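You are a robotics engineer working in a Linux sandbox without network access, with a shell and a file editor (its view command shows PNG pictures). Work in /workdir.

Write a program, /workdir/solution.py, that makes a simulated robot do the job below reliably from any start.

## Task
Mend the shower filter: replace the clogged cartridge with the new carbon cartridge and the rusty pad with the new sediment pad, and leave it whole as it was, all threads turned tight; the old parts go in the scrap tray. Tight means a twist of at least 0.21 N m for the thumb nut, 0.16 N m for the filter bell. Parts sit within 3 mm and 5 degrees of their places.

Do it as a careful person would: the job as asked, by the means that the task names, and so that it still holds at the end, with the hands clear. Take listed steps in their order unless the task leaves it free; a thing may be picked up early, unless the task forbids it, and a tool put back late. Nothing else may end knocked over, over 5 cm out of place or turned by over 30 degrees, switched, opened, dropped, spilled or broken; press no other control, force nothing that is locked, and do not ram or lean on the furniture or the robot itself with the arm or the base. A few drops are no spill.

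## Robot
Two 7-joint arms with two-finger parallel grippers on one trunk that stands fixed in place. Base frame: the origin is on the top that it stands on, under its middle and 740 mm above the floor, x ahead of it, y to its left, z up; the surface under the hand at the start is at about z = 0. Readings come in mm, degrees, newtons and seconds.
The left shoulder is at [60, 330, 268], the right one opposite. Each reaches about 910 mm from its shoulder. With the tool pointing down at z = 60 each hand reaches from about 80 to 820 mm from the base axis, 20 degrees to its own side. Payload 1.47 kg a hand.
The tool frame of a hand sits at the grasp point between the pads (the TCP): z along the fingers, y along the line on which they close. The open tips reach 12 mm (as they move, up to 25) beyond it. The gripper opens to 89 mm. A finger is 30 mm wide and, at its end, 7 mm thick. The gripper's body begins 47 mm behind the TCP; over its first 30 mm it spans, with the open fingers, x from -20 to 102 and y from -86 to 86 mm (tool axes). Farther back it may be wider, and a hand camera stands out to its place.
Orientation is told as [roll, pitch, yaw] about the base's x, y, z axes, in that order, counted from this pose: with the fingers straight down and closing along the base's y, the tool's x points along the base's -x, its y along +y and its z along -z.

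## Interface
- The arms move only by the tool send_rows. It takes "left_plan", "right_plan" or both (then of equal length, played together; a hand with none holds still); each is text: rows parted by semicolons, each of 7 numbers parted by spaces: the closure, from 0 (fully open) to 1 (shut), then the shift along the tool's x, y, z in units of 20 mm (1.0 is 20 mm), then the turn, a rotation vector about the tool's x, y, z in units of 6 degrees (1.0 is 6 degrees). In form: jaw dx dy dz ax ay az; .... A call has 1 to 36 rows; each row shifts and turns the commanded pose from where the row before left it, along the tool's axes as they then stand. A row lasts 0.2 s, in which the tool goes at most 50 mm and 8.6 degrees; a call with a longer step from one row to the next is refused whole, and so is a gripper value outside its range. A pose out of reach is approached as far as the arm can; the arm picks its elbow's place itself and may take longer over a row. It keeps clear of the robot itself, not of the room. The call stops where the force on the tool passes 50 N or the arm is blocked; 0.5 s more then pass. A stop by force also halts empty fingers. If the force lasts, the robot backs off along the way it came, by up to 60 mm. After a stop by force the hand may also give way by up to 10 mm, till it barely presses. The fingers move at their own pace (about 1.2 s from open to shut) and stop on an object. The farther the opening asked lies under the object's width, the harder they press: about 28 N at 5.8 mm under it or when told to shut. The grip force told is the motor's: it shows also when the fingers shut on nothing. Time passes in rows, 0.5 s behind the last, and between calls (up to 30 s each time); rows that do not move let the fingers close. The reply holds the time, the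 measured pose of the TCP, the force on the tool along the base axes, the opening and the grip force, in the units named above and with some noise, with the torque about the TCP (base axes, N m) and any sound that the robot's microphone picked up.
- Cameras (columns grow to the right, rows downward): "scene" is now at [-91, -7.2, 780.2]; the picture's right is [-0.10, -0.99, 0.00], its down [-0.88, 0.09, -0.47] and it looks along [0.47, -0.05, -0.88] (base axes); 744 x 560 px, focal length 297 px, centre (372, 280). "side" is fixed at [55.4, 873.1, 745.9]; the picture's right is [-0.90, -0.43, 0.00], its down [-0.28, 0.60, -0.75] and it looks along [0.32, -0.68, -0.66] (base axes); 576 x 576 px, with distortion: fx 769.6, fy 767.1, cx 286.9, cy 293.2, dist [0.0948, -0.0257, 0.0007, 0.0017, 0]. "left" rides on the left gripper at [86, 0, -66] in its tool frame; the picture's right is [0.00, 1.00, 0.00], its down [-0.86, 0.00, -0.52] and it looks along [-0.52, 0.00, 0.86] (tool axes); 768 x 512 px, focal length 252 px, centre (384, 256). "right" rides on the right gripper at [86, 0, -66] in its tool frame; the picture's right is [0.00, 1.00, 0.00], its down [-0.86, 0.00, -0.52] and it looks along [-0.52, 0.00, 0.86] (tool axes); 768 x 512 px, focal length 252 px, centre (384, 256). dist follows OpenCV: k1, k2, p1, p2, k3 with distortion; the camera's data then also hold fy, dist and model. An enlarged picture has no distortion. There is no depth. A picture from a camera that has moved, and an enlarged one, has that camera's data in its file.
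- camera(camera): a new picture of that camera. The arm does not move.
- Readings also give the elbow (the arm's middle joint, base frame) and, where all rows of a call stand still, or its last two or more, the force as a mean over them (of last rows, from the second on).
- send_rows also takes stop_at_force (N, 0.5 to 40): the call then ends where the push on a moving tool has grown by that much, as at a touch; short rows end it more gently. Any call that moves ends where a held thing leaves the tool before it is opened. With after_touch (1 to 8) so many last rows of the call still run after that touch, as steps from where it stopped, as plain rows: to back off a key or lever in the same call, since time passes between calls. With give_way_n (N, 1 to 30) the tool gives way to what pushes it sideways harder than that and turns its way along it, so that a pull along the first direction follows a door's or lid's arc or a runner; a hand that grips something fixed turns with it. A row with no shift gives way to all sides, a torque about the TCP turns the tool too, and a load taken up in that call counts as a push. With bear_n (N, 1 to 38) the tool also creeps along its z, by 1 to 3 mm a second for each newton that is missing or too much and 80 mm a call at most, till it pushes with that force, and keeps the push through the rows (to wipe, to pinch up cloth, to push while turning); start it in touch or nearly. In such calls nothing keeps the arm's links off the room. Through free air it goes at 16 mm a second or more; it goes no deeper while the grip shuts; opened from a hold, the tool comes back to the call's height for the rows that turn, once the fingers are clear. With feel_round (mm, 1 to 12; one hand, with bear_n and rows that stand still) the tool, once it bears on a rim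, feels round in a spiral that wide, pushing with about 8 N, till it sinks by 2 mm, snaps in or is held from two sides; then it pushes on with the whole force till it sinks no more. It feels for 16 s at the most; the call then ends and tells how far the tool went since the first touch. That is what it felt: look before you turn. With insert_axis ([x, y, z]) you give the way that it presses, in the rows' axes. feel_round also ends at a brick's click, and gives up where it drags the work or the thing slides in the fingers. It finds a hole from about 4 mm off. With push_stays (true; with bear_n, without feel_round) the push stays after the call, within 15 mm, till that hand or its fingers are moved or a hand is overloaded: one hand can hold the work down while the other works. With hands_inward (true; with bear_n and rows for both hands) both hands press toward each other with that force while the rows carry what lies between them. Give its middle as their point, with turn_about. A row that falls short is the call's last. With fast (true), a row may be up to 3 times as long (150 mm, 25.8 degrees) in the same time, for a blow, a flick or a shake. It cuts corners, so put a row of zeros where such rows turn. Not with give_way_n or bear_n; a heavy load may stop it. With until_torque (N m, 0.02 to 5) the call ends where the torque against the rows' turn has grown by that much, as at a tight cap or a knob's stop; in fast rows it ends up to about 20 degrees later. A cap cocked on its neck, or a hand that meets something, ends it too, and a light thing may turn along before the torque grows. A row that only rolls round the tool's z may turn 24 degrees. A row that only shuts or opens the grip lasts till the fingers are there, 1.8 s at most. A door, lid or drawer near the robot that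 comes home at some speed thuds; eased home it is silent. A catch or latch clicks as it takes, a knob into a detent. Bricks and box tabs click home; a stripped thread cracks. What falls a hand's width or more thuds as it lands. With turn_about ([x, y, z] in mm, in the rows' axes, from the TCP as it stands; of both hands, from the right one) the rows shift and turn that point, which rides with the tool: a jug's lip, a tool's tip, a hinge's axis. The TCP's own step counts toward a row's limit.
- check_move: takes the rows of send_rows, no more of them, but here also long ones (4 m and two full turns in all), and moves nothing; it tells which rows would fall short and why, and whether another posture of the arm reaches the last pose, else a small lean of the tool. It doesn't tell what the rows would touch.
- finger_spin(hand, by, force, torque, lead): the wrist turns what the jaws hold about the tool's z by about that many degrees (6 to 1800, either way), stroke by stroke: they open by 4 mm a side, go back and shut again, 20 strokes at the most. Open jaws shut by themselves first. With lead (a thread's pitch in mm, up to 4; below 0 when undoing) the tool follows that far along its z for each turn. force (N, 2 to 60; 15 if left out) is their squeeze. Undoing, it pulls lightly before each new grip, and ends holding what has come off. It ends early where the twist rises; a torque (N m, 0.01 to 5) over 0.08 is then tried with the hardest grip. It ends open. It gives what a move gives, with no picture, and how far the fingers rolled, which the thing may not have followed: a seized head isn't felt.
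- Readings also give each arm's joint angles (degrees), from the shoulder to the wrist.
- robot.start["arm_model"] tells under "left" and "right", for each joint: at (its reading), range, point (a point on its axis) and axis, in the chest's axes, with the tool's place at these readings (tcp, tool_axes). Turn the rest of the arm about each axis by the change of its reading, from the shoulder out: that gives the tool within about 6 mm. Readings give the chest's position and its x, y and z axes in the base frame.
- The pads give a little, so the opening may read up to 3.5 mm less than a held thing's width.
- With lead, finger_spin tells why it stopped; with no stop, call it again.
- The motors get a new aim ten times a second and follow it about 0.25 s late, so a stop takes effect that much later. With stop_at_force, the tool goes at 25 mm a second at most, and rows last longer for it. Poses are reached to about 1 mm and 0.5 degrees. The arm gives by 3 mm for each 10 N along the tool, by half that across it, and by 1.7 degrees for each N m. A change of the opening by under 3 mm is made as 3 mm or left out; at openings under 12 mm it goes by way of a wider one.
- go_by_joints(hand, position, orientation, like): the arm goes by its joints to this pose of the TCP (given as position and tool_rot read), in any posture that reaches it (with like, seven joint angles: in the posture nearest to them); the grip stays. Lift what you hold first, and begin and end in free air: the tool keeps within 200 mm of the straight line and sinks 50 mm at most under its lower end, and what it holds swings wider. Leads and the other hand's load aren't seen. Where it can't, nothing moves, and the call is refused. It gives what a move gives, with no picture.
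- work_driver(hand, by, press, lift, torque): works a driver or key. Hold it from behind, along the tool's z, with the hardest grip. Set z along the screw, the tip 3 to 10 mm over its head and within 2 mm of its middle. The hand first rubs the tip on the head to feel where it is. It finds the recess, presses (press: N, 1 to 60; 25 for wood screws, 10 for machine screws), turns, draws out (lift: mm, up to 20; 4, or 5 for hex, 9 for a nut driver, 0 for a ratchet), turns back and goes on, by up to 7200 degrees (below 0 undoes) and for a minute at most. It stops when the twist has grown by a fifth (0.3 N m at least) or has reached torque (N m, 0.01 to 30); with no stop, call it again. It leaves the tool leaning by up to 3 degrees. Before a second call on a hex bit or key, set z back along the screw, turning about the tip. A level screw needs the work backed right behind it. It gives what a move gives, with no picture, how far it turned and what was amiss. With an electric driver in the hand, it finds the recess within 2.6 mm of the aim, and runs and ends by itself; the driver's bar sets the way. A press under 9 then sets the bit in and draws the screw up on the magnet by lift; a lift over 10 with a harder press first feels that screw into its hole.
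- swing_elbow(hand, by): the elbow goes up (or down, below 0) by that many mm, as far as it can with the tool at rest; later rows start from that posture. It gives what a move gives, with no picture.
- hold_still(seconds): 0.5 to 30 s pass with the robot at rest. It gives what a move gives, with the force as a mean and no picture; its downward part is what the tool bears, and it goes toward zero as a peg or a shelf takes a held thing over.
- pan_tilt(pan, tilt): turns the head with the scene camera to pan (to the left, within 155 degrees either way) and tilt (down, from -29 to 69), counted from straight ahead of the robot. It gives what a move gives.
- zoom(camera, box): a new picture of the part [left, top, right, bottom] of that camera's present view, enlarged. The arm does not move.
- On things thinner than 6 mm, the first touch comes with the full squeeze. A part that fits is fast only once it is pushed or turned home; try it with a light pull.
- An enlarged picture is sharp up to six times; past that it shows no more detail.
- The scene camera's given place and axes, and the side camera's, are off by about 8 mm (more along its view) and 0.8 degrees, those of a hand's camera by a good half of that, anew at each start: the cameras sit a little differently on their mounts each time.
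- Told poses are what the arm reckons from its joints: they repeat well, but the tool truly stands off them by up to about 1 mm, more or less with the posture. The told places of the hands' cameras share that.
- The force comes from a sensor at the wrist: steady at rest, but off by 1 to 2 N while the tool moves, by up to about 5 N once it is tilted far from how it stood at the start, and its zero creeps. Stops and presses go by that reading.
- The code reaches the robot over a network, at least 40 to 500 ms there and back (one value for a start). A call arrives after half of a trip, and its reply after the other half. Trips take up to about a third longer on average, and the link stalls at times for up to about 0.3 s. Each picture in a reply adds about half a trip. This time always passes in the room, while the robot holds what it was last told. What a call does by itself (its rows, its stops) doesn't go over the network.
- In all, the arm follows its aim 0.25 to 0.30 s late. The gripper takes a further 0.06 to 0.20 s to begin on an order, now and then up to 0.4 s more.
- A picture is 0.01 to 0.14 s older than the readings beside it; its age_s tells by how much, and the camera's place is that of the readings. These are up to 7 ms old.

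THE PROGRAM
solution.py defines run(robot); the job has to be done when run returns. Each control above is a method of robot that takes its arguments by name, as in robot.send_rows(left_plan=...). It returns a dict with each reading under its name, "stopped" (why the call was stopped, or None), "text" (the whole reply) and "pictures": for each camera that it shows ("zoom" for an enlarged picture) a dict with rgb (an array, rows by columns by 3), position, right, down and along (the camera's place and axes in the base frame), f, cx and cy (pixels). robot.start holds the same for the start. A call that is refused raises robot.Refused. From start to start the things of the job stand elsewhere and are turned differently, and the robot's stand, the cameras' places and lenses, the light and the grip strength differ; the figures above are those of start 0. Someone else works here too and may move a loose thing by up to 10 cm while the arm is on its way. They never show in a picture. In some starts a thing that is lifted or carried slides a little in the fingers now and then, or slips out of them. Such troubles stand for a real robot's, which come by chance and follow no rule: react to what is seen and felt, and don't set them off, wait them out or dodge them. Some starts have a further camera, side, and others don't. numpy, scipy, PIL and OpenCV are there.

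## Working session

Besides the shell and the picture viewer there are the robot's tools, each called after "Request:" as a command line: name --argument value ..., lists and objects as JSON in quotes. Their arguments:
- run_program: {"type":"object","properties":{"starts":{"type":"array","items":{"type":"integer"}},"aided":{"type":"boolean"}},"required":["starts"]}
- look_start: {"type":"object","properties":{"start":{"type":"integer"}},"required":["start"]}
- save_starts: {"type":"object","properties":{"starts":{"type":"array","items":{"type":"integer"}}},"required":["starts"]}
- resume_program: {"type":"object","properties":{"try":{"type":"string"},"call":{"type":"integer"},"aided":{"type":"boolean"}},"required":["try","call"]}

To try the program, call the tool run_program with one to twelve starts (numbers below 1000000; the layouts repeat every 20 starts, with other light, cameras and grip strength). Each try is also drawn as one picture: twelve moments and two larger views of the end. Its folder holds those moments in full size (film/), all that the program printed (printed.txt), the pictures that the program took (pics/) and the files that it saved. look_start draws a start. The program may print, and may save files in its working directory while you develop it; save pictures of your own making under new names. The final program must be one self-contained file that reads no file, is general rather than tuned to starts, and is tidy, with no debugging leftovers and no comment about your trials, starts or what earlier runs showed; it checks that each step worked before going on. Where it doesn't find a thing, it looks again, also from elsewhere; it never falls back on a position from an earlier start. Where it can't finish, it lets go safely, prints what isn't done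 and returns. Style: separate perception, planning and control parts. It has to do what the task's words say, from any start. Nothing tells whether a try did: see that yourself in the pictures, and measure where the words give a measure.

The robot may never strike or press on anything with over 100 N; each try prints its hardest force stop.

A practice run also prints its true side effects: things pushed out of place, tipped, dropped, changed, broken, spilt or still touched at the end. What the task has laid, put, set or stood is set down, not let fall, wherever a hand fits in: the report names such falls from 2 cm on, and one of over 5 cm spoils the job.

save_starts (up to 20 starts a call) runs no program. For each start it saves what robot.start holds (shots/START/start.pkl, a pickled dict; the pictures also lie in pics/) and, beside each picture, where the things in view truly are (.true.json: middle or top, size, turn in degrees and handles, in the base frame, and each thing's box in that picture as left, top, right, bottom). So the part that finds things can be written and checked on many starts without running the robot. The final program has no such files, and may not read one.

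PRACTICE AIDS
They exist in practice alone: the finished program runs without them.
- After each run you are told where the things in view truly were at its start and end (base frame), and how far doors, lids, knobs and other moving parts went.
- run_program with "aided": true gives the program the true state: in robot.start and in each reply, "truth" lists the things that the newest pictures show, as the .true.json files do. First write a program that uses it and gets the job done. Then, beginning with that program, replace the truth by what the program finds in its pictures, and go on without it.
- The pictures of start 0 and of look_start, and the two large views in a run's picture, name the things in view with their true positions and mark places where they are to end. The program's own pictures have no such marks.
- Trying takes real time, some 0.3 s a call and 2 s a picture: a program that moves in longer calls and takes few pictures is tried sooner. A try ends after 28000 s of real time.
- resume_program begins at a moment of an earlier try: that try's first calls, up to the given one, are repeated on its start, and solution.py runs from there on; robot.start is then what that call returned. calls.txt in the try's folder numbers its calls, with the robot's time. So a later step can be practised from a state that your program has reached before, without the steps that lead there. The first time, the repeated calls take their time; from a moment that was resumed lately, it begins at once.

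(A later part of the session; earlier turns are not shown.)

```bash
cd /workdir; cat > tools_show.py <<'E'
import json,glob,pickle,numpy as np
for i in range(20):
    d={}
    for f in sorted(glob.glob(f'shots/{i}/pics/*.true.json')):
        for t in json.load(open(f))['things']:
            d.setdefault(t['name'],t)
    s=pickle.load(open(f'shots/{i}/start.pkl','rb'))
    print('==',i,list(s['pictures']),s['left_position'],s['right_position'],s['left_tool_rot'],s['right_tool_rot'],s['head pan, tilt'],s['chest position'])
    for n,t in d.items():
        print('   ',n,t.get('centre',t.get('top')),t.get('size'),t.get('yaw'),t.get('tilt'),t.get('foot_top_z'))
E
python3 tools_show.py
```

```text
== 0 ['scene', 'right', 'left', 'side'] [365.6, 139.8, 372.2] [364.3, -144.3, 322.8] [0.0, 0.0, 0.0] [0.2, 0.0, 0.0] [-6.0, 61.9] [-0.0, -0.0, 268.0]
    filter head [205.0, 23.0, 64.0] [120.0, 84.0, 128.0] -45.0 0 [0.0, 128.0]
    new carbon cartridge [231.0, 246.0, 27.0] [50.0, 48.0, 42.0] -54.0 16 [-2.0, 56.0]
    mineral ring [205.0, 23.0, 96.0] [50.0, 48.0, 16.0] -45.0 0 [88.0, 104.0]
    new sediment pad [322.0, 256.0, 14.0] [50.0, 48.0, 12.0] 78.0 0 [8.0, 20.0]
    thumb nut [205.0, 23.0, 123.0] [30.0, 30.0, 14.0] -45.0 0 [116.0, 130.0]
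    filter bell [205.0, 23.0, 102.0] [68.0, 66.0, 131.0] -45.0 0 [36.0, 167.0]
    clogged cartridge [205.0, 23.0, 67.0] [50.0, 48.0, 42.0] -45.0 0 [46.0, 88.0]
    rusty pad [205.0, 23.0, 110.0] [50.0, 48.0, 12.0] -45.0 0 [104.0, 116.0]
    scrap [285.0, -145.0, 4.0] [154.0, 114.0] -90.0 None None
    scrap tray [285.0, -145.0, 15.0] [160.0, 120.0, 30.0] -90.0 0 [0.0, 30.0]
    yellow t-shirt [470.0, -46.0, 28.0] None None None None
    spares board [294.0, 211.0, 4.0] [170.0, 90.0, 8.0] -77.0 0 [0.0, 8.0]
    folded blue t-shirt [467.0, -375.0, 31.0] [189.0, 229.0, 21.0] -89.0 0 [21.0, 42.0]
    shower filter leaflet [509.0, 392.0, 133.0] [420.0, 193.0, 265.0] -93.0 0 [0.0, 265.0]
== 1 ['scene', 'right', 'left', 'side'] [399.8, 532.8, 331.3] [462.8, 5.0, 305.3] [0.0, 0.0, 0.0] [0.1, 0.0, -0.1] [26.9, 63.3] [0.0, 0.1, 267.8]
    filter head [191.0, 174.0, 64.0] [120.0, 84.0, 128.0] -110.0 0 [0.0, 128.0]
    new carbon cartridge [238.0, 472.0, 29.0] [50.0, 48.0, 42.0] 54.0 0 [8.0, 50.0]
    mineral ring [191.0, 174.0, 96.0] [50.0, 48.0, 16.0] -110.0 0 [88.0, 104.0]
    new sediment pad [259.0, 381.0, 14.0] [50.0, 48.0, 12.0] 51.0 0 [8.0, 20.0]
    thumb nut [191.0, 174.0, 123.0] [30.0, 30.0, 14.0] -110.0 0 [116.0, 130.0]
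    filter bell [191.0, 174.0, 102.0] [68.0, 66.0, 131.0] -110.0 0 [36.0, 167.0]
    clogged cartridge [191.0, 174.0, 67.0] [50.0, 48.0, 42.0] -110.0 0 [46.0, 88.0]
    rusty pad [191.0, 174.0, 110.0] [50.0, 48.0, 12.0] -110.0 0 [104.0, 116.0]
    scrap [276.0, 1.0, 4.0] [154.0, 114.0] -92.0 None None
    shower filter leaflet [491.0, 556.0, 133.0] [420.0, 193.0, 265.0] -93.0 0 [0.0, 265.0]
    yellow t-shirt [470.0, 104.0, 28.0] None None None None
    scrap tray [276.0, 1.0, 15.0] [160.0, 120.0, 30.0] -92.0 0 [0.0, 30.0]
    folded blue t-shirt [467.0, -225.0, 31.0] [189.0, 229.0, 21.0] -89.0 0 [21.0, 42.0]
    iron heat dial [820.0, 75.0, 218.0] None None None None
    spares board [269.0, 406.0, 4.0] [170.0, 90.0, 8.0] -86.0 0 [0.0, 8.0]
== 2 ['scene', 'right', 'left', 'side'] [376.2, 109.4, 315.0] [332.1, -207.6, 378.7] [0.0, 0.0, 0.0] [0.0, 0.0, 0.1] [6.8, 67.0] [-0.2, 0.0, 267.8]
    filter head [171.0, -7.0, 64.0] [120.0, 84.0, 128.0] -84.0 0 [0.0, 128.0]
    new carbon cartridge [188.0, 243.0, 26.0] [50.0, 48.0, 42.0] -21.0 13 [-1.0, 53.0]
    mineral ring [171.0, -7.0, 96.0] [50.0, 48.0, 16.0] -84.0 0 [88.0, 104.0]
    new sediment pad [283.0, 197.0, 14.0] [50.0, 48.0, 12.0] 128.0 0 [8.0, 20.0]
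    thumb nut [171.0, -7.0, 123.0] [30.0, 30.0, 14.0] -84.0 0 [116.0, 130.0]
    filter bell [171.0, -7.0, 102.0] [68.0, 66.0, 131.0] -84.0 0 [36.0, 167.0]
    clogged cartridge [171.0, -7.0, 67.0] [50.0, 48.0, 42.0] -84.0 0 [46.0, 88.0]
    rusty pad [171.0, -7.0, 110.0] [50.0, 48.0, 12.0] -84.0 0 [104.0, 116.0]
    scrap [232.0, -168.0, 4.0] [154.0, 114.0] -90.0 None None
    shower filter leaflet [455.0, 247.0, 133.0] [420.0, 193.0, 265.0] -90.0 0 [0.0, 265.0]
    spares board [245.0, 209.0, 4.0] [170.0, 90.0, 8.0] -94.0 0 [0.0, 8.0]
    yellow t-shirt [420.0, -96.0, 28.0] None None None None
    scrap tray [232.0, -168.0, 15.0] [160.0, 120.0, 30.0] -90.0 0 [0.0, 30.0]
    folded blue t-shirt [417.0, -425.0, 31.0] [189.0, 229.0, 21.0] -89.0 0 [21.0, 42.0]
== 3 ['scene', 'right', 'left', 'side'] [376.9, 268.3, 307.4] [459.4, -52.7, 342.5] [-0.1, 0.0, 0.0] [0.0, 0.1, 0.1] [19.7, 64.8] [0.1, 0.0, 267.9]
    filter head [214.0, 71.0, 64.0] [120.0, 84.0, 128.0] -71.0 0 [0.0, 128.0]
    new carbon cartridge [231.0, 350.0, 26.0] [50.0, 48.0, 42.0] -110.0 13 [-1.0, 53.0]
    mineral ring [214.0, 71.0, 96.0] [50.0, 48.0, 16.0] -71.0 0 [88.0, 104.0]
    new sediment pad [311.0, 275.0, 14.0] [50.0, 48.0, 12.0] -57.0 0 [8.0, 20.0]
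    thumb nut [214.0, 71.0, 123.0] [30.0, 30.0, 14.0] -71.0 0 [116.0, 130.0]
    filter bell [214.0, 71.0, 102.0] [68.0, 66.0, 131.0] -71.0 0 [36.0, 167.0]
    clogged cartridge [214.0, 71.0, 67.0] [50.0, 48.0, 42.0] -71.0 0 [46.0, 88.0]
    rusty pad [214.0, 71.0, 110.0] [50.0, 48.0, 12.0] -71.0 0 [104.0, 116.0]
    scrap [285.0, -95.0, 4.0] [154.0, 114.0] -90.0 None None
    shower filter leaflet [467.0, 351.0, 133.0] [420.0, 193.0, 265.0] -91.0 0 [0.0, 265.0]
    spares board [290.0, 291.0, 4.0] [170.0, 90.0, 8.0] -92.0 0 [0.0, 8.0]
    yellow t-shirt [470.0, 4.0, 28.0] None None None None
    scrap tray [285.0, -95.0, 15.0] [160.0, 120.0, 30.0] -90.0 0 [0.0, 30.0]
    iron heat dial [820.0, -25.0, 218.0] None None None None
    iron [820.0, -40.0, 215.0] [280.0, 115.0, 151.0] 90.0 0 [139.0, 291.0]
    folded blue t-shirt [467.0, -325.0, 31.0] [189.0, 229.0, 21.0] -89.0 0 [21.0, 42.0]
== 4 ['scene', 'right', 'left', 'side'] [386.3, 68.5, 297.1] [329.3, -324.9, 385.7] [-0.1, 0.0, 0.1] [0.1, -0.1, 0.1] [-2.0, 62.6] [0.0, -0.1, 267.9]
    filter head [145.0, -22.0, 64.0] [120.0, 84.0, 128.0] -72.0 0 [0.0, 128.0]
    new carbon cartridge [250.0, 227.0, 26.0] [50.0, 48.0, 42.0] -108.0 14 [-2.0, 54.0]
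    mineral ring [145.0, -22.0, 96.0] [50.0, 48.0, 16.0] -72.0 0 [88.0, 104.0]
    new sediment pad [174.0, 147.0, 14.0] [50.0, 48.0, 12.0] -97.0 0 [8.0, 20.0]
    thumb nut [145.0, -22.0, 123.0] [30.0, 30.0, 14.0] -72.0 0 [116.0, 130.0]
    filter bell [145.0, -22.0, 102.0] [68.0, 66.0, 131.0] -72.0 0 [36.0, 167.0]
    clogged cartridge [145.0, -22.0, 67.0] [50.0, 48.0, 42.0] -72.0 0 [46.0, 88.0]
    rusty pad [145.0, -22.0, 110.0] [50.0, 48.0, 12.0] -72.0 0 [104.0, 116.0]
    scrap [201.0, -207.0, 4.0] [154.0, 114.0] -92.0 None None
    yellow t-shirt [370.0, -96.0, 28.0] None None None None
    shower filter leaflet [405.0, 340.0, 133.0] [420.0, 193.0, 265.0] -94.0 0 [0.0, 265.0]
    spares board [194.0, 185.0, 4.0] [170.0, 90.0, 8.0] -86.0 0 [0.0, 8.0]
    folded blue t-shirt [367.0, -425.0, 31.0] [189.0, 229.0, 21.0] -89.0 0 [21.0, 42.0]
    iron heat dial [720.0, -125.0, 218.0] None None None None
    iron [720.0, -140.0, 215.0] [280.0, 115.0, 151.0] 90.0 0 [139.0, 291.0]
== 5 ['scene', 'right', 'left', 'side'] [340.6, 193.2, 372.9] [373.7, -116.0, 312.5] [0.0, 0.0, 0.0] [0.1, 0.1, -0.1] [3.4, 63.8] [-0.1, 0.2, 267.9]
    filter head [251.0, 65.0, 64.0] [120.0, 84.0, 128.0] -114.0 0 [0.0, 128.0]
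    new carbon cartridge [232.0, 337.0, 26.0] [50.0, 48.0, 42.0] -101.0 13 [0.0, 52.0]
    mineral ring [251.0, 65.0, 96.0] [50.0, 48.0, 16.0] -114.0 0 [88.0, 104.0]
    new sediment pad [238.0, 215.0, 14.0] [50.0, 48.0, 12.0] 119.0 0 [8.0, 20.0]
    thumb nut [251.0, 65.0, 123.0] [30.0, 30.0, 14.0] -114.0 0 [116.0, 130.0]
    filter bell [251.0, 65.0, 102.0] [68.0, 66.0, 131.0] -114.0 0 [36.0, 167.0]
    clogged cartridge [251.0, 65.0, 67.0] [50.0, 48.0, 42.0] -114.0 0 [46.0, 88.0]
    rusty pad [251.0, 65.0, 110.0] [50.0, 48.0, 12.0] -114.0 0 [104.0, 116.0]
    scrap [282.0, -156.0, 4.0] [154.0, 114.0] -86.0 None None
    yellow t-shirt [470.0, -46.0, 28.0] None None None None
    scrap tray [282.0, -156.0, 15.0] [160.0, 120.0, 30.0] -86.0 0 [0.0, 30.0]
    shower filter leaflet [515.0, 311.0, 133.0] [420.0, 193.0, 265.0] -92.0 0 [0.0, 265.0]
    spares board [284.0, 260.0, 4.0] [170.0, 90.0, 8.0] -97.0 0 [0.0, 8.0]
    folded blue t-shirt [467.0, -375.0, 31.0] [189.0, 229.0, 21.0] -89.0 0 [21.0, 42.0]
== 6 ['scene', 'right', 'left', 'side'] [443.9, 131.9, 284.0] [361.1, -151.8, 319.5] [0.0, 0.0, 0.1] [0.0, 0.0, 0.0] [-4.5, 63.6] [-0.1, 0.1, 268.0]
    filter head [227.0, 20.0, 64.0] [120.0, 84.0, 128.0] -76.0 0 [0.0, 128.0]
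    new carbon cartridge [285.0, 270.0, 29.0] [50.0, 48.0, 42.0] -166.0 0 [8.0, 50.0]
    mineral ring [227.0, 20.0, 96.0] [50.0, 48.0, 16.0] -76.0 0 [88.0, 104.0]
    new sediment pad [315.0, 184.0, 14.0] [50.0, 48.0, 12.0] 147.0 0 [8.0, 20.0]
    thumb nut [227.0, 20.0, 123.0] [30.0, 30.0, 14.0] -76.0 0 [116.0, 130.0]
    filter bell [227.0, 20.0, 102.0] [68.0, 66.0, 131.0] -76.0 0 [36.0, 167.0]
    clogged cartridge [227.0, 20.0, 67.0] [50.0, 48.0, 42.0] -76.0 0 [46.0, 88.0]
    rusty pad [227.0, 20.0, 110.0] [50.0, 48.0, 12.0] -76.0 0 [104.0, 116.0]
    scrap [280.0, -193.0, 4.0] [154.0, 114.0] -73.0 None None
    shower filter leaflet [484.0, 327.0, 133.0] [420.0, 193.0, 265.0] -94.0 0 [0.0, 265.0]
    yellow t-shirt [470.0, -96.0, 28.0] None None None None
    spares board [295.0, 192.0, 4.0] [170.0, 90.0, 8.0] -86.0 0 [0.0, 8.0]
    scrap tray [280.0, -193.0, 15.0] [160.0, 120.0, 30.0] -73.0 0 [0.0, 30.0]
    folded blue t-shirt [467.0, -425.0, 31.0] [189.0, 229.0, 21.0] -89.0 0 [21.0, 42.0]
== 7 ['scene', 'right', 'left', 'side'] [383.8, -76.4, 332.0] [433.7, -330.2, 331.8] [0.0, 0.0, 0.0] [0.0, -0.1, 0.0] [-18.2, 69.6] [-0.1, 0.0, 268.0]
    filter head [107.0, -114.0, 64.0] [120.0, 84.0, 128.0] -107.0 0 [0.0, 128.0]
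    new carbon cartridge [136.0, 194.0, 26.0] [50.0, 48.0, 42.0] 69.0 12 [-1.0, 53.0]
    mineral ring [107.0, -114.0, 96.0] [50.0, 48.0, 16.0] -107.0 0 [88.0, 104.0]
    new sediment pad [154.0, 110.0, 14.0] [50.0, 48.0, 12.0] -123.0 0 [8.0, 20.0]
    filter bell [107.0, -114.0, 102.0] [68.0, 66.0, 131.0] -107.0 0 [36.0, 167.0]
    clogged cartridge [107.0, -114.0, 67.0] [50.0, 48.0, 42.0] -107.0 0 [46.0, 88.0]
    rusty pad [107.0, -114.0, 110.0] [50.0, 48.0, 12.0] -107.0 0 [104.0, 116.0]
    scrap [187.0, -307.0, 4.0] [154.0, 114.0] -95.0 None None
    iron heat dial [720.0, -225.0, 218.0] None None None None
    yellow t-shirt [370.0, -196.0, 28.0] None None None None
    iron [720.0, -240.0, 215.0] [280.0, 115.0, 151.0] 90.0 0 [139.0, 291.0]
    folded blue t-shirt [367.0, -525.0, 31.0] [189.0, 229.0, 21.0] -89.0 0 [21.0, 42.0]
    scrap tray [187.0, -307.0, 15.0] [160.0, 120.0, 30.0] -95.0 0 [0.0, 30.0]
    shower filter leaflet [393.0, 263.0, 133.0] [420.0, 193.0, 265.0] -82.0 0 [0.0, 265.0]
    spares board [197.0, 140.0, 4.0] [170.0, 90.0, 8.0] -91.0 0 [0.0, 8.0]
== 8 ['scene', 'right', 'left', 'side'] [390.2, 32.4, 309.6] [360.6, -289.7, 380.0] [0.0, 0.0, 0.1] [0.1, -0.1, 0.1] [-5.2, 64.7] [-0.0, 0.2, 268.1]
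    filter head [180.0, -46.0, 64.0] [120.0, 84.0, 128.0] -126.0 0 [0.0, 128.0]
    new carbon cartridge [332.0, 227.0, 21.0] [50.0, 48.0, 42.0] 13.0 0 [0.0, 42.0]
    mineral ring [180.0, -46.0, 96.0] [50.0, 48.0, 16.0] -126.0 0 [88.0, 104.0]
    new sediment pad [293.0, 54.0, 14.0] [50.0, 48.0, 12.0] 173.0 0 [8.0, 20.0]
    thumb nut [180.0, -46.0, 123.0] [30.0, 30.0, 14.0] -126.0 0 [116.0, 130.0]
    filter bell [180.0, -46.0, 102.0] [68.0, 66.0, 131.0] -126.0 0 [36.0, 167.0]
    clogged cartridge [180.0, -46.0, 67.0] [50.0, 48.0, 42.0] -126.0 0 [46.0, 88.0]
    rusty pad [180.0, -46.0, 110.0] [50.0, 48.0, 12.0] -126.0 0 [104.0, 116.0]
    scrap [297.0, -234.0, 4.0] [154.0, 114.0] -83.0 None None
    yellow t-shirt [470.0, -146.0, 28.0] None None None None
    spares board [267.0, 133.0, 4.0] [170.0, 90.0, 8.0] -82.0 0 [0.0, 8.0]
    shower filter leaflet [514.0, 275.0, 133.0] [420.0, 193.0, 265.0] -91.0 0 [0.0, 265.0]
    scrap tray [297.0, -234.0, 15.0] [160.0, 120.0, 30.0] -83.0 0 [0.0, 30.0]
    folded blue t-shirt [467.0, -475.0, 31.0] [189.0, 229.0, 21.0] -89.0 0 [21.0, 42.0]
== 9 ['scene', 'right', 'left', 'side'] [448.6, 462.6, 311.7] [462.5, -20.3, 311.2] [0.0, 0.0, 0.0] [0.0, -0.1, -0.1] [9.0, 63.7] [-0.1, -0.1, 268.0]
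    filter head [230.0, 128.0, 64.0] [120.0, 84.0, 128.0] -101.0 0 [0.0, 128.0]
    new carbon cartridge [256.0, 328.0, 29.0] [50.0, 48.0, 42.0] 29.0 0 [8.0, 50.0]
    mineral ring [230.0, 128.0, 96.0] [50.0, 48.0, 16.0] -101.0 0 [88.0, 104.0]
    new sediment pad [334.0, 214.0, 13.0] [50.0, 48.0, 12.0] 102.0 18 [-3.0, 30.0]
    thumb nut [230.0, 128.0, 123.0] [30.0, 30.0, 14.0] -101.0 0 [116.0, 130.0]
    filter bell [230.0, 128.0, 102.0] [68.0, 66.0, 131.0] -101.0 0 [36.0, 167.0]
    clogged cartridge [230.0, 128.0, 67.0] [50.0, 48.0, 42.0] -101.0 0 [46.0, 88.0]
    rusty pad [230.0, 128.0, 110.0] [50.0, 48.0, 12.0] -101.0 0 [104.0, 116.0]
    scrap [288.0, -79.0, 4.0] [154.0, 114.0] -102.0 None None
    shower filter leaflet [497.0, 330.0, 133.0] [420.0, 193.0, 265.0] -88.0 0 [0.0, 265.0]
    yellow t-shirt [470.0, 4.0, 28.0] None None None None
    scrap tray [288.0, -79.0, 15.0] [160.0, 120.0, 30.0] -102.0 0 [0.0, 30.0]
    iron heat dial [820.0, -25.0, 218.0] None None None None
    spares board [290.0, 295.0, 4.0] [170.0, 90.0, 8.0] -90.0 0 [0.0, 8.0]
    iron [820.0, -40.0, 215.0] [280.0, 115.0, 151.0] 90.0 0 [139.0, 291.0]
    folded blue t-shirt [467.0, -325.0, 31.0] [189.0, 229.0, 21.0] -89.0 0 [21.0, 42.0]
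== 10 ['scene', 'right', 'left', 'side'] [385.7, 66.6, 342.7] [314.5, -233.6, 383.1] [0.0, 0.0, 0.0] [0.0, 0.1, 0.0] [-0.1, 63.2] [-0.1, -0.0, 268.0]
    filter head [165.0, -15.0, 64.0] [120.0, 84.0, 128.0] -65.0 0 [0.0, 128.0]
    new carbon cartridge [252.0, 279.0, 29.0] [50.0, 48.0, 42.0] -113.0 0 [8.0, 50.0]
    mineral ring [165.0, -15.0, 96.0] [50.0, 48.0, 16.0] -65.0 0 [88.0, 104.0]
    new sediment pad [299.0, 184.0, 13.0] [50.0, 48.0, 12.0] 112.0 16 [-2.0, 27.0]
    filter bell [165.0, -15.0, 102.0] [68.0, 66.0, 131.0] -65.0 0 [36.0, 167.0]
    clogged cartridge [165.0, -15.0, 67.0] [50.0, 48.0, 42.0] -65.0 0 [46.0, 88.0]
    rusty pad [165.0, -15.0, 110.0] [50.0, 48.0, 12.0] -65.0 0 [104.0, 116.0]
    scrap [239.0, -189.0, 4.0] [154.0, 114.0] -86.0 None None
    yellow t-shirt [420.0, -96.0, 28.0] None None None None
    shower filter leaflet [446.0, 330.0, 133.0] [420.0, 193.0, 265.0] -89.0 0 [0.0, 265.0]
    scrap tray [239.0, -189.0, 15.0] [160.0, 120.0, 30.0] -86.0 0 [0.0, 30.0]
    spares board [248.0, 196.0, 4.0] [170.0, 90.0, 8.0] -86.0 0 [0.0, 8.0]
    folded blue t-shirt [417.0, -425.0, 31.0] [189.0, 229.0, 21.0] -89.0 0 [21.0, 42.0]
    iron heat dial [770.0, -125.0, 218.0] None None None None
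== 11 ['scene', 'right', 'left', 'side'] [380.3, 515.6, 316.8] [387.5, 60.4, 311.0] [0.0, 0.0, 0.0] [0.0, 0.0, -0.2] [19.4, 64.8] [0.1, 0.1, 268.0]
    filter head [179.0, 179.0, 64.0] [120.0, 84.0, 128.0] -116.0 0 [0.0, 128.0]
    new carbon cartridge [240.0, 452.0, 29.0] [50.0, 48.0, 42.0] 90.0 0 [8.0, 50.0]
    mineral ring [179.0, 179.0, 96.0] [50.0, 48.0, 16.0] -116.0 0 [88.0, 104.0]
    new sediment pad [322.0, 321.0, 11.0] [50.0, 48.0, 12.0] 162.0 13 [-2.0, 24.0]
    thumb nut [179.0, 179.0, 123.0] [30.0, 30.0, 14.0] -116.0 0 [116.0, 130.0]
    filter bell [179.0, 179.0, 102.0] [68.0, 66.0, 131.0] -116.0 0 [36.0, 167.0]
    clogged cartridge [179.0, 179.0, 67.0] [50.0, 48.0, 42.0] -116.0 0 [46.0, 88.0]
    rusty pad [179.0, 179.0, 110.0] [50.0, 48.0, 12.0] -116.0 0 [104.0, 116.0]
    scrap [296.0, 8.0, 4.0] [154.0, 114.0] -89.0 None None
    shower filter leaflet [501.0, 540.0, 133.0] [420.0, 193.0, 265.0] -90.0 0 [0.0, 265.0]
    yellow t-shirt [470.0, 104.0, 28.0] None None None None
    scrap tray [296.0, 8.0, 15.0] [160.0, 120.0, 30.0] -89.0 0 [0.0, 30.0]
    spares board [263.0, 391.0, 4.0] [170.0, 90.0, 8.0] -89.0 0 [0.0, 8.0]
    folded blue t-shirt [467.0, -225.0, 31.0] [189.0, 229.0, 21.0] -89.0 0 [21.0, 42.0]
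    iron heat dial [820.0, 75.0, 218.0] None None None None
== 12 ['scene', 'right', 'left', 'side'] [462.4, -17.7, 343.2] [550.4, -330.3, 343.8] [0.1, 0.1, 0.0] [0.1, -0.2, -0.1] [-6.8, 60.8] [-0.1, 0.1, 268.1]
    filter head [161.0, -35.0, 64.0] [120.0, 84.0, 128.0] -76.0 0 [0.0, 128.0]
    new carbon cartridge [167.0, 240.0, 27.0] [50.0, 48.0, 42.0] 35.0 17 [-3.0, 57.0]
    mineral ring [161.0, -35.0, 96.0] [50.0, 48.0, 16.0] -76.0 0 [88.0, 104.0]
    new sediment pad [213.0, 104.0, 14.0] [50.0, 48.0, 12.0] -130.0 0 [8.0, 20.0]
    thumb nut [161.0, -35.0, 123.0] [30.0, 30.0, 14.0] -76.0 0 [116.0, 130.0]
    filter bell [161.0, -35.0, 102.0] [68.0, 66.0, 131.0] -76.0 0 [36.0, 167.0]
    clogged cartridge [161.0, -35.0, 67.0] [50.0, 48.0, 42.0] -76.0 0 [46.0, 88.0]
    rusty pad [161.0, -35.0, 110.0] [50.0, 48.0, 12.0] -76.0 0 [104.0, 116.0]
    scrap [184.0, -208.0, 4.0] [154.0, 114.0] -98.0 None None
    iron heat dial [720.0, -175.0, 218.0] None None None None
    iron [720.0, -190.0, 215.0] [280.0, 115.0, 151.0] 90.0 0 [139.0, 291.0]
    yellow t-shirt [370.0, -146.0, 28.0] None None None None
    ironing board [720.0, -500.0, -301.0] [1251.0, 380.0, 881.0] 90.0 0 [-742.0, 139.0]
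    creased napkin [718.0, -598.0, 140.0] None None None None
    folded blue t-shirt [367.0, -475.0, 31.0] [189.0, 229.0, 21.0] -89.0 0 [21.0, 42.0]
== 13 ['scene', 'right', 'left', 'side'] [340.7, 313.6, 375.6] [463.1, -11.4, 383.4] [0.0, 0.0, 0.0] [0.1, 0.0, 0.0] [4.2, 68.9] [0.0, 0.1, 267.8]
    filter head [131.0, 68.0, 64.0] [120.0, 84.0, 128.0] -86.0 0 [0.0, 128.0]
    new carbon cartridge [246.0, 341.0, 26.0] [50.0, 48.0, 42.0] 136.0 13 [0.0, 52.0]
    mineral ring [131.0, 68.0, 96.0] [50.0, 48.0, 16.0] -86.0 0 [88.0, 104.0]
    new sediment pad [140.0, 193.0, 13.0] [50.0, 48.0, 12.0] -19.0 17 [-2.0, 28.0]
    thumb nut [131.0, 68.0, 123.0] [30.0, 30.0, 14.0] -86.0 0 [116.0, 130.0]
    filter bell [131.0, 68.0, 102.0] [68.0, 66.0, 131.0] -86.0 0 [36.0, 167.0]
    clogged cartridge [131.0, 68.0, 67.0] [50.0, 48.0, 42.0] -86.0 0 [46.0, 88.0]
    rusty pad [131.0, 68.0, 110.0] [50.0, 48.0, 12.0] -86.0 0 [104.0, 116.0]
    scrap [189.0, -124.0, 4.0] [154.0, 114.0] -105.0 None None
    shower filter leaflet [410.0, 349.0, 133.0] [420.0, 193.0, 265.0] -89.0 0 [0.0, 265.0]
    iron heat dial [720.0, -75.0, 218.0] None None None None
    iron [720.0, -90.0, 215.0] [280.0, 115.0, 151.0] 90.0 0 [139.0, 291.0]
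    yellow t-shirt [370.0, -46.0, 28.0] None None None None
    spares board [190.0, 245.0, 4.0] [170.0, 90.0, 8.0] -90.0 0 [0.0, 8.0]
== 14 ['scene', 'right', 'left', 'side'] [394.5, 313.2, 303.1] [376.9, -105.7, 343.0] [0.1, 0.0, 0.0] [0.0, 0.0, 0.0] [20.5, 63.3] [-0.1, 0.0, 268.0]
    filter head [238.0, 82.0, 64.0] [120.0, 84.0, 128.0] -83.0 0 [0.0, 128.0]
    new carbon cartridge [323.0, 370.0, 26.0] [50.0, 48.0, 42.0] 175.0 14 [0.0, 53.0]
    mineral ring [238.0, 82.0, 96.0] [50.0, 48.0, 16.0] -83.0 0 [88.0, 104.0]
    new sediment pad [313.0, 259.0, 14.0] [50.0, 48.0, 12.0] 68.0 0 [8.0, 20.0]
    filter bell [238.0, 82.0, 102.0] [68.0, 66.0, 131.0] -83.0 0 [36.0, 167.0]
    clogged cartridge [238.0, 82.0, 67.0] [50.0, 48.0, 42.0] -83.0 0 [46.0, 88.0]
    rusty pad [238.0, 82.0, 110.0] [50.0, 48.0, 12.0] -83.0 0 [104.0, 116.0]
    scrap [300.0, -95.0, 4.0] [154.0, 114.0] -92.0 None None
    shower filter leaflet [508.0, 432.0, 133.0] [420.0, 193.0, 265.0] -89.0 0 [0.0, 265.0]
    spares board [285.0, 275.0, 4.0] [170.0, 90.0, 8.0] -99.0 0 [0.0, 8.0]
    scrap tray [300.0, -95.0, 15.0] [160.0, 120.0, 30.0] -92.0 0 [0.0, 30.0]
    yellow t-shirt [470.0, 4.0, 28.0] None None None None
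    folded blue t-shirt [467.0, -325.0, 31.0] [189.0, 229.0, 21.0] -89.0 0 [21.0, 42.0]
== 15 ['scene', 'right', 'left', 'side'] [480.7, 92.9, 300.0] [347.7, -305.3, 391.8] [0.0, 0.0, 0.0] [0.1, -0.1, 0.1] [-12.2, 66.9] [0.1, 0.0, 268.1]
    filter head [178.0, -25.0, 64.0] [120.0, 84.0, 128.0] -101.0 0 [0.0, 128.0]
    new carbon cartridge [263.0, 129.0, 29.0] [50.0, 48.0, 42.0] -102.0 0 [8.0, 50.0]
    mineral ring [178.0, -25.0, 96.0] [50.0, 48.0, 16.0] -101.0 0 [88.0, 104.0]
    new sediment pad [347.0, 93.0, 12.0] [50.0, 48.0, 12.0] 82.0 14 [-1.0, 25.0]
    thumb nut [178.0, -25.0, 123.0] [30.0, 30.0, 14.0] -101.0 0 [116.0, 130.0]
    filter bell [178.0, -25.0, 102.0] [68.0, 66.0, 131.0] -101.0 0 [36.0, 167.0]
    clogged cartridge [178.0, -25.0, 67.0] [50.0, 48.0, 42.0] -101.0 0 [46.0, 88.0]
    rusty pad [178.0, -25.0, 110.0] [50.0, 48.0, 12.0] -101.0 0 [104.0, 116.0]
    scrap [284.0, -193.0, 4.0] [154.0, 114.0] -85.0 None None
    shower filter leaflet [497.0, 274.0, 133.0] [420.0, 193.0, 265.0] -87.0 0 [0.0, 265.0]
    spares board [292.0, 158.0, 4.0] [170.0, 90.0, 8.0] -88.0 0 [0.0, 8.0]
    yellow t-shirt [470.0, -146.0, 28.0] None None None None
    scrap tray [284.0, -193.0, 15.0] [160.0, 120.0, 30.0] -85.0 0 [0.0, 30.0]
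    folded blue t-shirt [467.0, -475.0, 31.0] [189.0, 229.0, 21.0] -89.0 0 [21.0, 42.0]
    iron heat dial [820.0, -175.0, 218.0] None None None None
== 16 ['scene', 'right', 'left', 'side'] [401.9, 351.3, 324.5] [384.6, -73.0, 295.7] [0.1, -0.2, 0.0] [0.0, 0.0, 0.0] [21.6, 65.5] [-0.0, -0.1, 268.0]
    filter head [229.0, 85.0, 64.0] [120.0, 84.0, 128.0] -68.0 0 [0.0, 128.0]
    new carbon cartridge [229.0, 335.0, 26.0] [50.0, 48.0, 42.0] -51.0 13 [-2.0, 54.0]
    mineral ring [229.0, 85.0, 96.0] [50.0, 48.0, 16.0] -68.0 0 [88.0, 104.0]
    new sediment pad [270.0, 219.0, 14.0] [50.0, 48.0, 12.0] -143.0 0 [8.0, 20.0]
    thumb nut [229.0, 85.0, 123.0] [30.0, 30.0, 14.0] -68.0 0 [116.0, 130.0]
    filter bell [229.0, 85.0, 102.0] [68.0, 66.0, 131.0] -68.0 0 [36.0, 167.0]
    clogged cartridge [229.0, 85.0, 67.0] [50.0, 48.0, 42.0] -68.0 0 [46.0, 88.0]
    rusty pad [229.0, 85.0, 110.0] [50.0, 48.0, 12.0] -68.0 0 [104.0, 116.0]
    scrap [280.0, -88.0, 4.0] [154.0, 114.0] -91.0 None None
    shower filter leaflet [490.0, 404.0, 133.0] [420.0, 193.0, 265.0] -96.0 0 [0.0, 265.0]
    yellow t-shirt [470.0, 4.0, 28.0] None None None None
    scrap tray [280.0, -88.0, 15.0] [160.0, 120.0, 30.0] -91.0 0 [0.0, 30.0]
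    spares board [281.0, 294.0, 4.0] [170.0, 90.0, 8.0] -101.0 0 [0.0, 8.0]
    folded blue t-shirt [467.0, -325.0, 31.0] [189.0, 229.0, 21.0] -89.0 0 [21.0, 42.0]
    iron heat dial [820.0, -25.0, 218.0] None None None None
== 17 ['scene', 'right', 'left', 'side'] [381.0, 90.8, 388.0] [416.4, -202.6, 307.4] [0.0, 0.0, 0.0] [0.0, -0.1, 0.0] [-2.9, 65.0] [0.1, -0.1, 268.0]
    filter head [178.0, 7.0, 64.0] [120.0, 84.0, 128.0] -116.0 0 [0.0, 128.0]
    new carbon cartridge [181.0, 260.0, 26.0] [50.0, 48.0, 42.0] 81.0 14 [-1.0, 53.0]
    mineral ring [178.0, 7.0, 96.0] [50.0, 48.0, 16.0] -116.0 0 [88.0, 104.0]
    new sediment pad [207.0, 130.0, 14.0] [50.0, 48.0, 12.0] 27.0 0 [8.0, 20.0]
    thumb nut [178.0, 7.0, 123.0] [30.0, 30.0, 14.0] -116.0 0 [116.0, 130.0]
    filter bell [178.0, 7.0, 102.0] [68.0, 66.0, 131.0] -116.0 0 [36.0, 167.0]
    clogged cartridge [178.0, 7.0, 67.0] [50.0, 48.0, 42.0] -116.0 0 [46.0, 88.0]
    rusty pad [178.0, 7.0, 110.0] [50.0, 48.0, 12.0] -116.0 0 [104.0, 116.0]
    scrap [241.0, -181.0, 4.0] [154.0, 114.0] -95.0 None None
    yellow t-shirt [420.0, -96.0, 28.0] None None None None
    scrap tray [241.0, -181.0, 15.0] [160.0, 120.0, 30.0] -95.0 0 [0.0, 30.0]
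    folded blue t-shirt [417.0, -425.0, 31.0] [189.0, 229.0, 21.0] -89.0 0 [21.0, 42.0]
    iron heat dial [770.0, -125.0, 218.0] None None None None
    shower filter leaflet [450.0, 308.0, 133.0] [420.0, 193.0, 265.0] -88.0 0 [0.0, 265.0]
    iron [770.0, -140.0, 215.0] [280.0, 115.0, 151.0] 90.0 0 [139.0, 291.0]
== 18 ['scene', 'right', 'left', 'side'] [447.4, 419.7, 331.3] [381.8, -86.0, 309.9] [0.0, 0.0, 0.1] [0.0, 0.0, 0.1] [11.6, 63.3] [-0.2, -0.1, 268.0]
    filter head [276.0, 101.0, 64.0] [120.0, 84.0, 128.0] -90.0 0 [0.0, 128.0]
    new carbon cartridge [290.0, 374.0, 29.0] [50.0, 48.0, 42.0] 66.0 0 [8.0, 50.0]
    mineral ring [276.0, 101.0, 96.0] [50.0, 48.0, 16.0] -90.0 0 [88.0, 104.0]
    new sediment pad [255.0, 292.0, 14.0] [50.0, 48.0, 12.0] -42.0 0 [8.0, 20.0]
    thumb nut [276.0, 101.0, 123.0] [30.0, 30.0, 14.0] -90.0 0 [116.0, 130.0]
    filter bell [276.0, 101.0, 102.0] [68.0, 66.0, 131.0] -90.0 0 [36.0, 167.0]
    clogged cartridge [276.0, 101.0, 67.0] [50.0, 48.0, 42.0] -90.0 0 [46.0, 88.0]
    rusty pad [276.0, 101.0, 110.0] [50.0, 48.0, 12.0] -90.0 0 [104.0, 116.0]
    scrap [282.0, -87.0, 4.0] [154.0, 114.0] -107.0 None None
    shower filter leaflet [485.0, 448.0, 133.0] [420.0, 193.0, 265.0] -91.0 0 [0.0, 265.0]
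    yellow t-shirt [470.0, 4.0, 28.0] None None None None
    scrap tray [282.0, -87.0, 15.0] [160.0, 120.0, 30.0] -107.0 0 [0.0, 30.0]
    folded blue t-shirt [467.0, -325.0, 31.0] [189.0, 229.0, 21.0] -89.0 0 [21.0, 42.0]
    spares board [286.0, 306.0, 4.0] [170.0, 90.0, 8.0] -119.0 0 [0.0, 8.0]
== 19 ['scene', 'right', 'left', 'side'] [368.2, 134.0, 366.3] [344.1, -186.9, 371.3] [0.0, 0.0, 0.0] [0.0, 0.0, 0.0] [11.8, 66.4] [-0.0, -0.2, 267.9]
    filter head [173.0, 15.0, 64.0] [120.0, 84.0, 128.0] -129.0 0 [0.0, 128.0]
    new carbon cartridge [192.0, 276.0, 29.0] [50.0, 48.0, 42.0] 10.0 0 [8.0, 50.0]
    mineral ring [173.0, 15.0, 96.0] [50.0, 48.0, 16.0] -129.0 0 [88.0, 104.0]
    new sediment pad [173.0, 158.0, 14.0] [50.0, 48.0, 12.0] -17.0 0 [8.0, 20.0]
    thumb nut [173.0, 15.0, 123.0] [30.0, 30.0, 14.0] -129.0 0 [116.0, 130.0]
    filter bell [173.0, 15.0, 102.0] [68.0, 66.0, 131.0] -129.0 0 [36.0, 167.0]
    clogged cartridge [173.0, 15.0, 67.0] [50.0, 48.0, 42.0] -129.0 0 [46.0, 88.0]
    rusty pad [173.0, 15.0, 110.0] [50.0, 48.0, 12.0] -129.0 0 [104.0, 116.0]
    scrap [185.0, -168.0, 4.0] [154.0, 114.0] -90.0 None None
    yellow t-shirt [370.0, -96.0, 28.0] None None None None
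    shower filter leaflet [392.0, 349.0, 133.0] [420.0, 193.0, 265.0] -96.0 0 [0.0, 265.0]
    scrap tray [185.0, -168.0, 15.0] [160.0, 120.0, 30.0] -90.0 0 [0.0, 30.0]
    spares board [194.0, 204.0, 4.0] [170.0, 90.0, 8.0] -91.0 0 [0.0, 8.0]
    iron heat dial [720.0, -125.0, 218.0] None None None None
    folded blue t-shirt [367.0, -425.0, 31.0] [189.0, 229.0, 21.0] -89.0 0 [21.0, 42.0]
```

```bash
cd /workdir; mkdir -p v; python3 -c "
from PIL import Image
for cam,name in (('scene','a'),('left','b'),('side','c')):
    ims=[Image.open(f'shots/{i}/pics/000_{cam}.png') for i in (1,7,9,13)]
    w,h=ims[0].size
    o=Image.new('RGB',(2*w,2*h))
    for k,im in enumerate(ims): o.paste(im,((k%2)*w,(k//2)*h))
    o.save(f'v/{name}.png')
"
```

```text
(no output)
```

View /workdir/v/a.png

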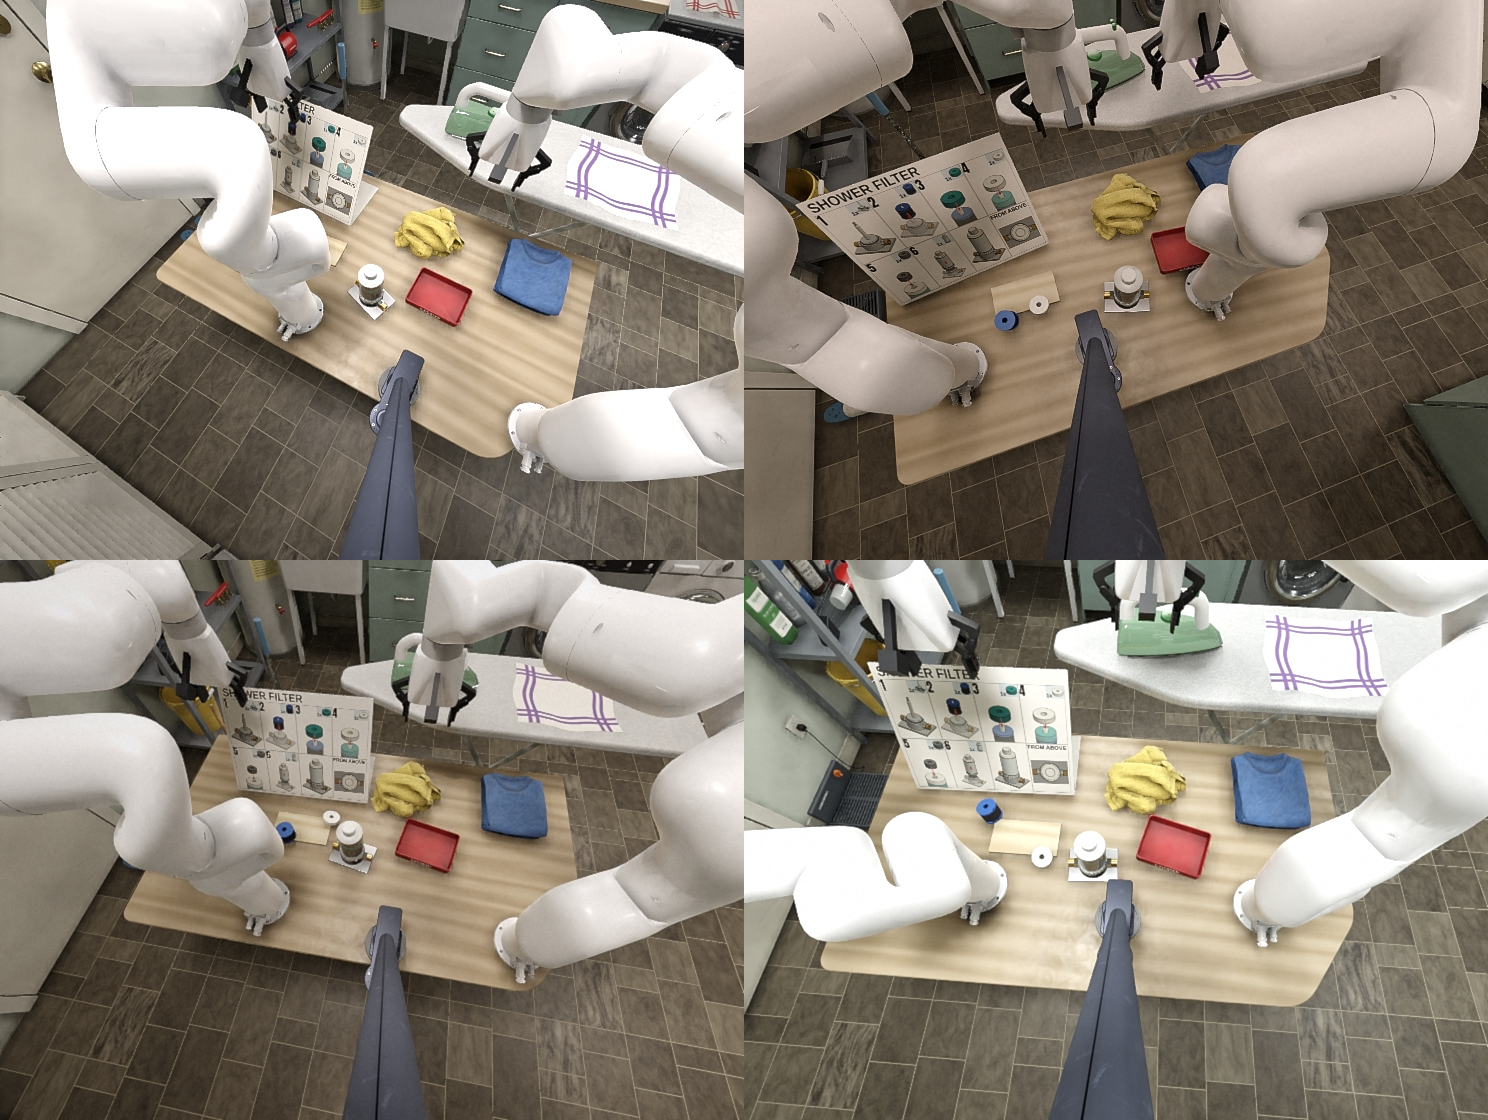

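View /workdir/v/c.png

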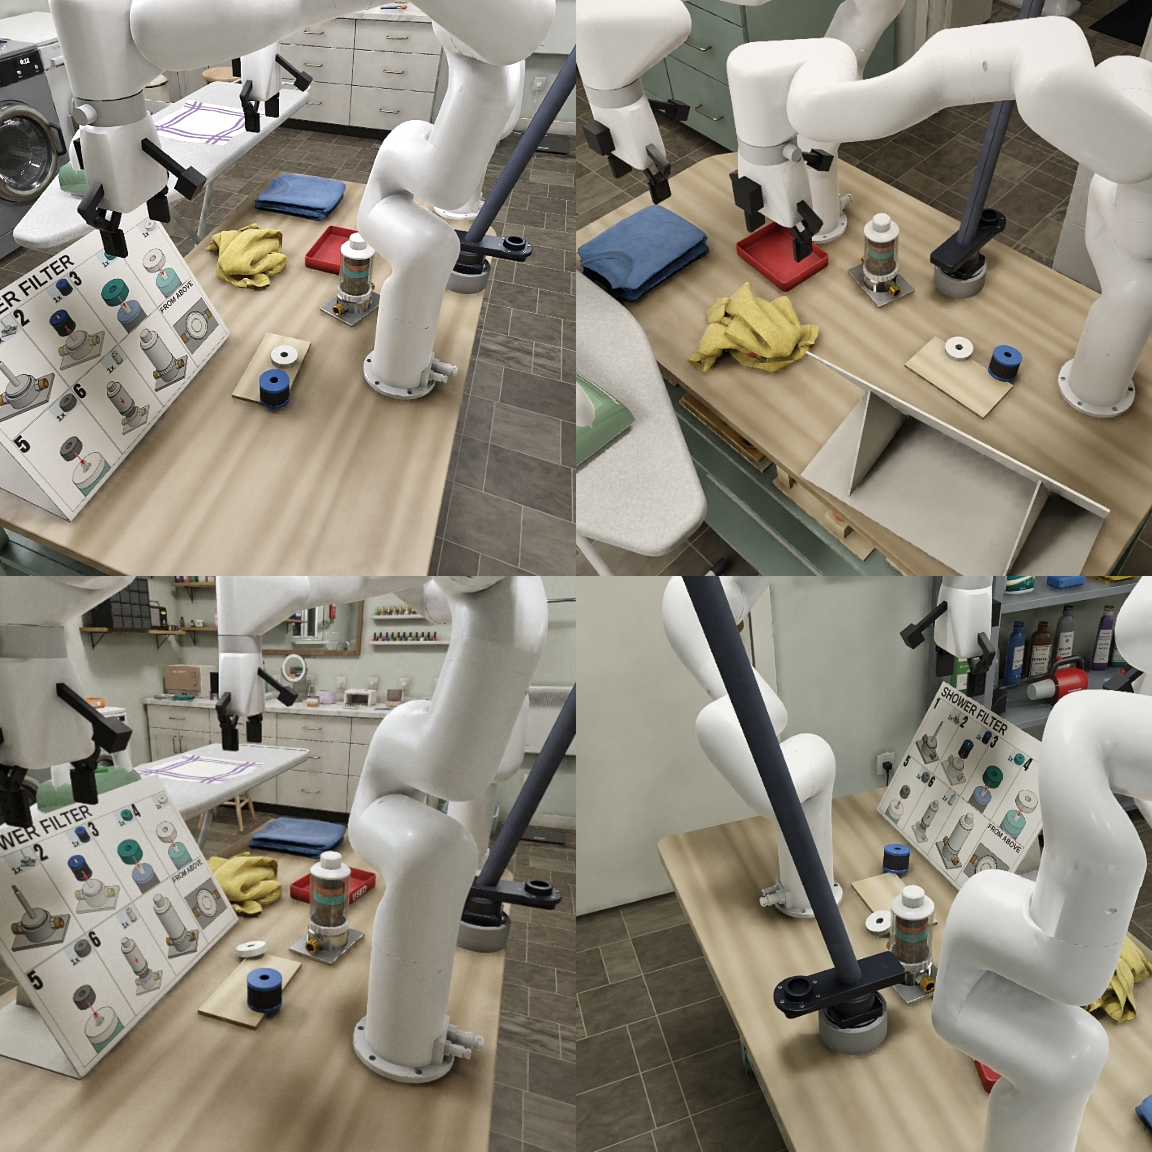

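```bash
cd /workdir; cat > solution.py <<'E'
import numpy as np
from PIL import Image
def proj(p,X):
    d=np.array(X,float)-p['position']
    return np.array([p['cx']+p['f']*(d@p['right'])/(d@p['along']),p['cy']+p['f']*(d@p['down'])/(d@p['along'])])
def run(robot):
    s=robot.start
    print([k for k in dir(robot) if not k.startswith('_')])
    print(s.get('truth'))
    r=robot.zoom(camera='left',box=[400,180,768,400])
    print(r['text']); print({k:{a:(b if a!='rgb' else b.shape) for a,b in p.items()} for k,p in r['pictures'].items()})
    r=robot.zoom(camera='side',box=[380,180,510,340])
    print({k:{a:(b if a!='rgb' else b.shape) for a,b in p.items()} for k,p in r['pictures'].items()})
    r=robot.zoom(camera='scene',box=[110,160,310,280])
    r=robot.zoom(camera='scene',box=[250,250,450,360])
    r=robot.send_rows(left_plan='0 1 0 0 0 0 0;0 1 0 0 0 0 0')
    print(r['text']); print(r.keys(), r['pictures'].keys())
    r=robot.check_move(left_plan='0 1 0 0 0 0 0;0 1 0 5 0 0 0; 0 0 0 0 0 0 30')
    print(r)
    r=robot.camera(camera='left')
    print(r['text']); print(r.keys(), r['pictures'].keys())
E
```

```text
(no output)
```

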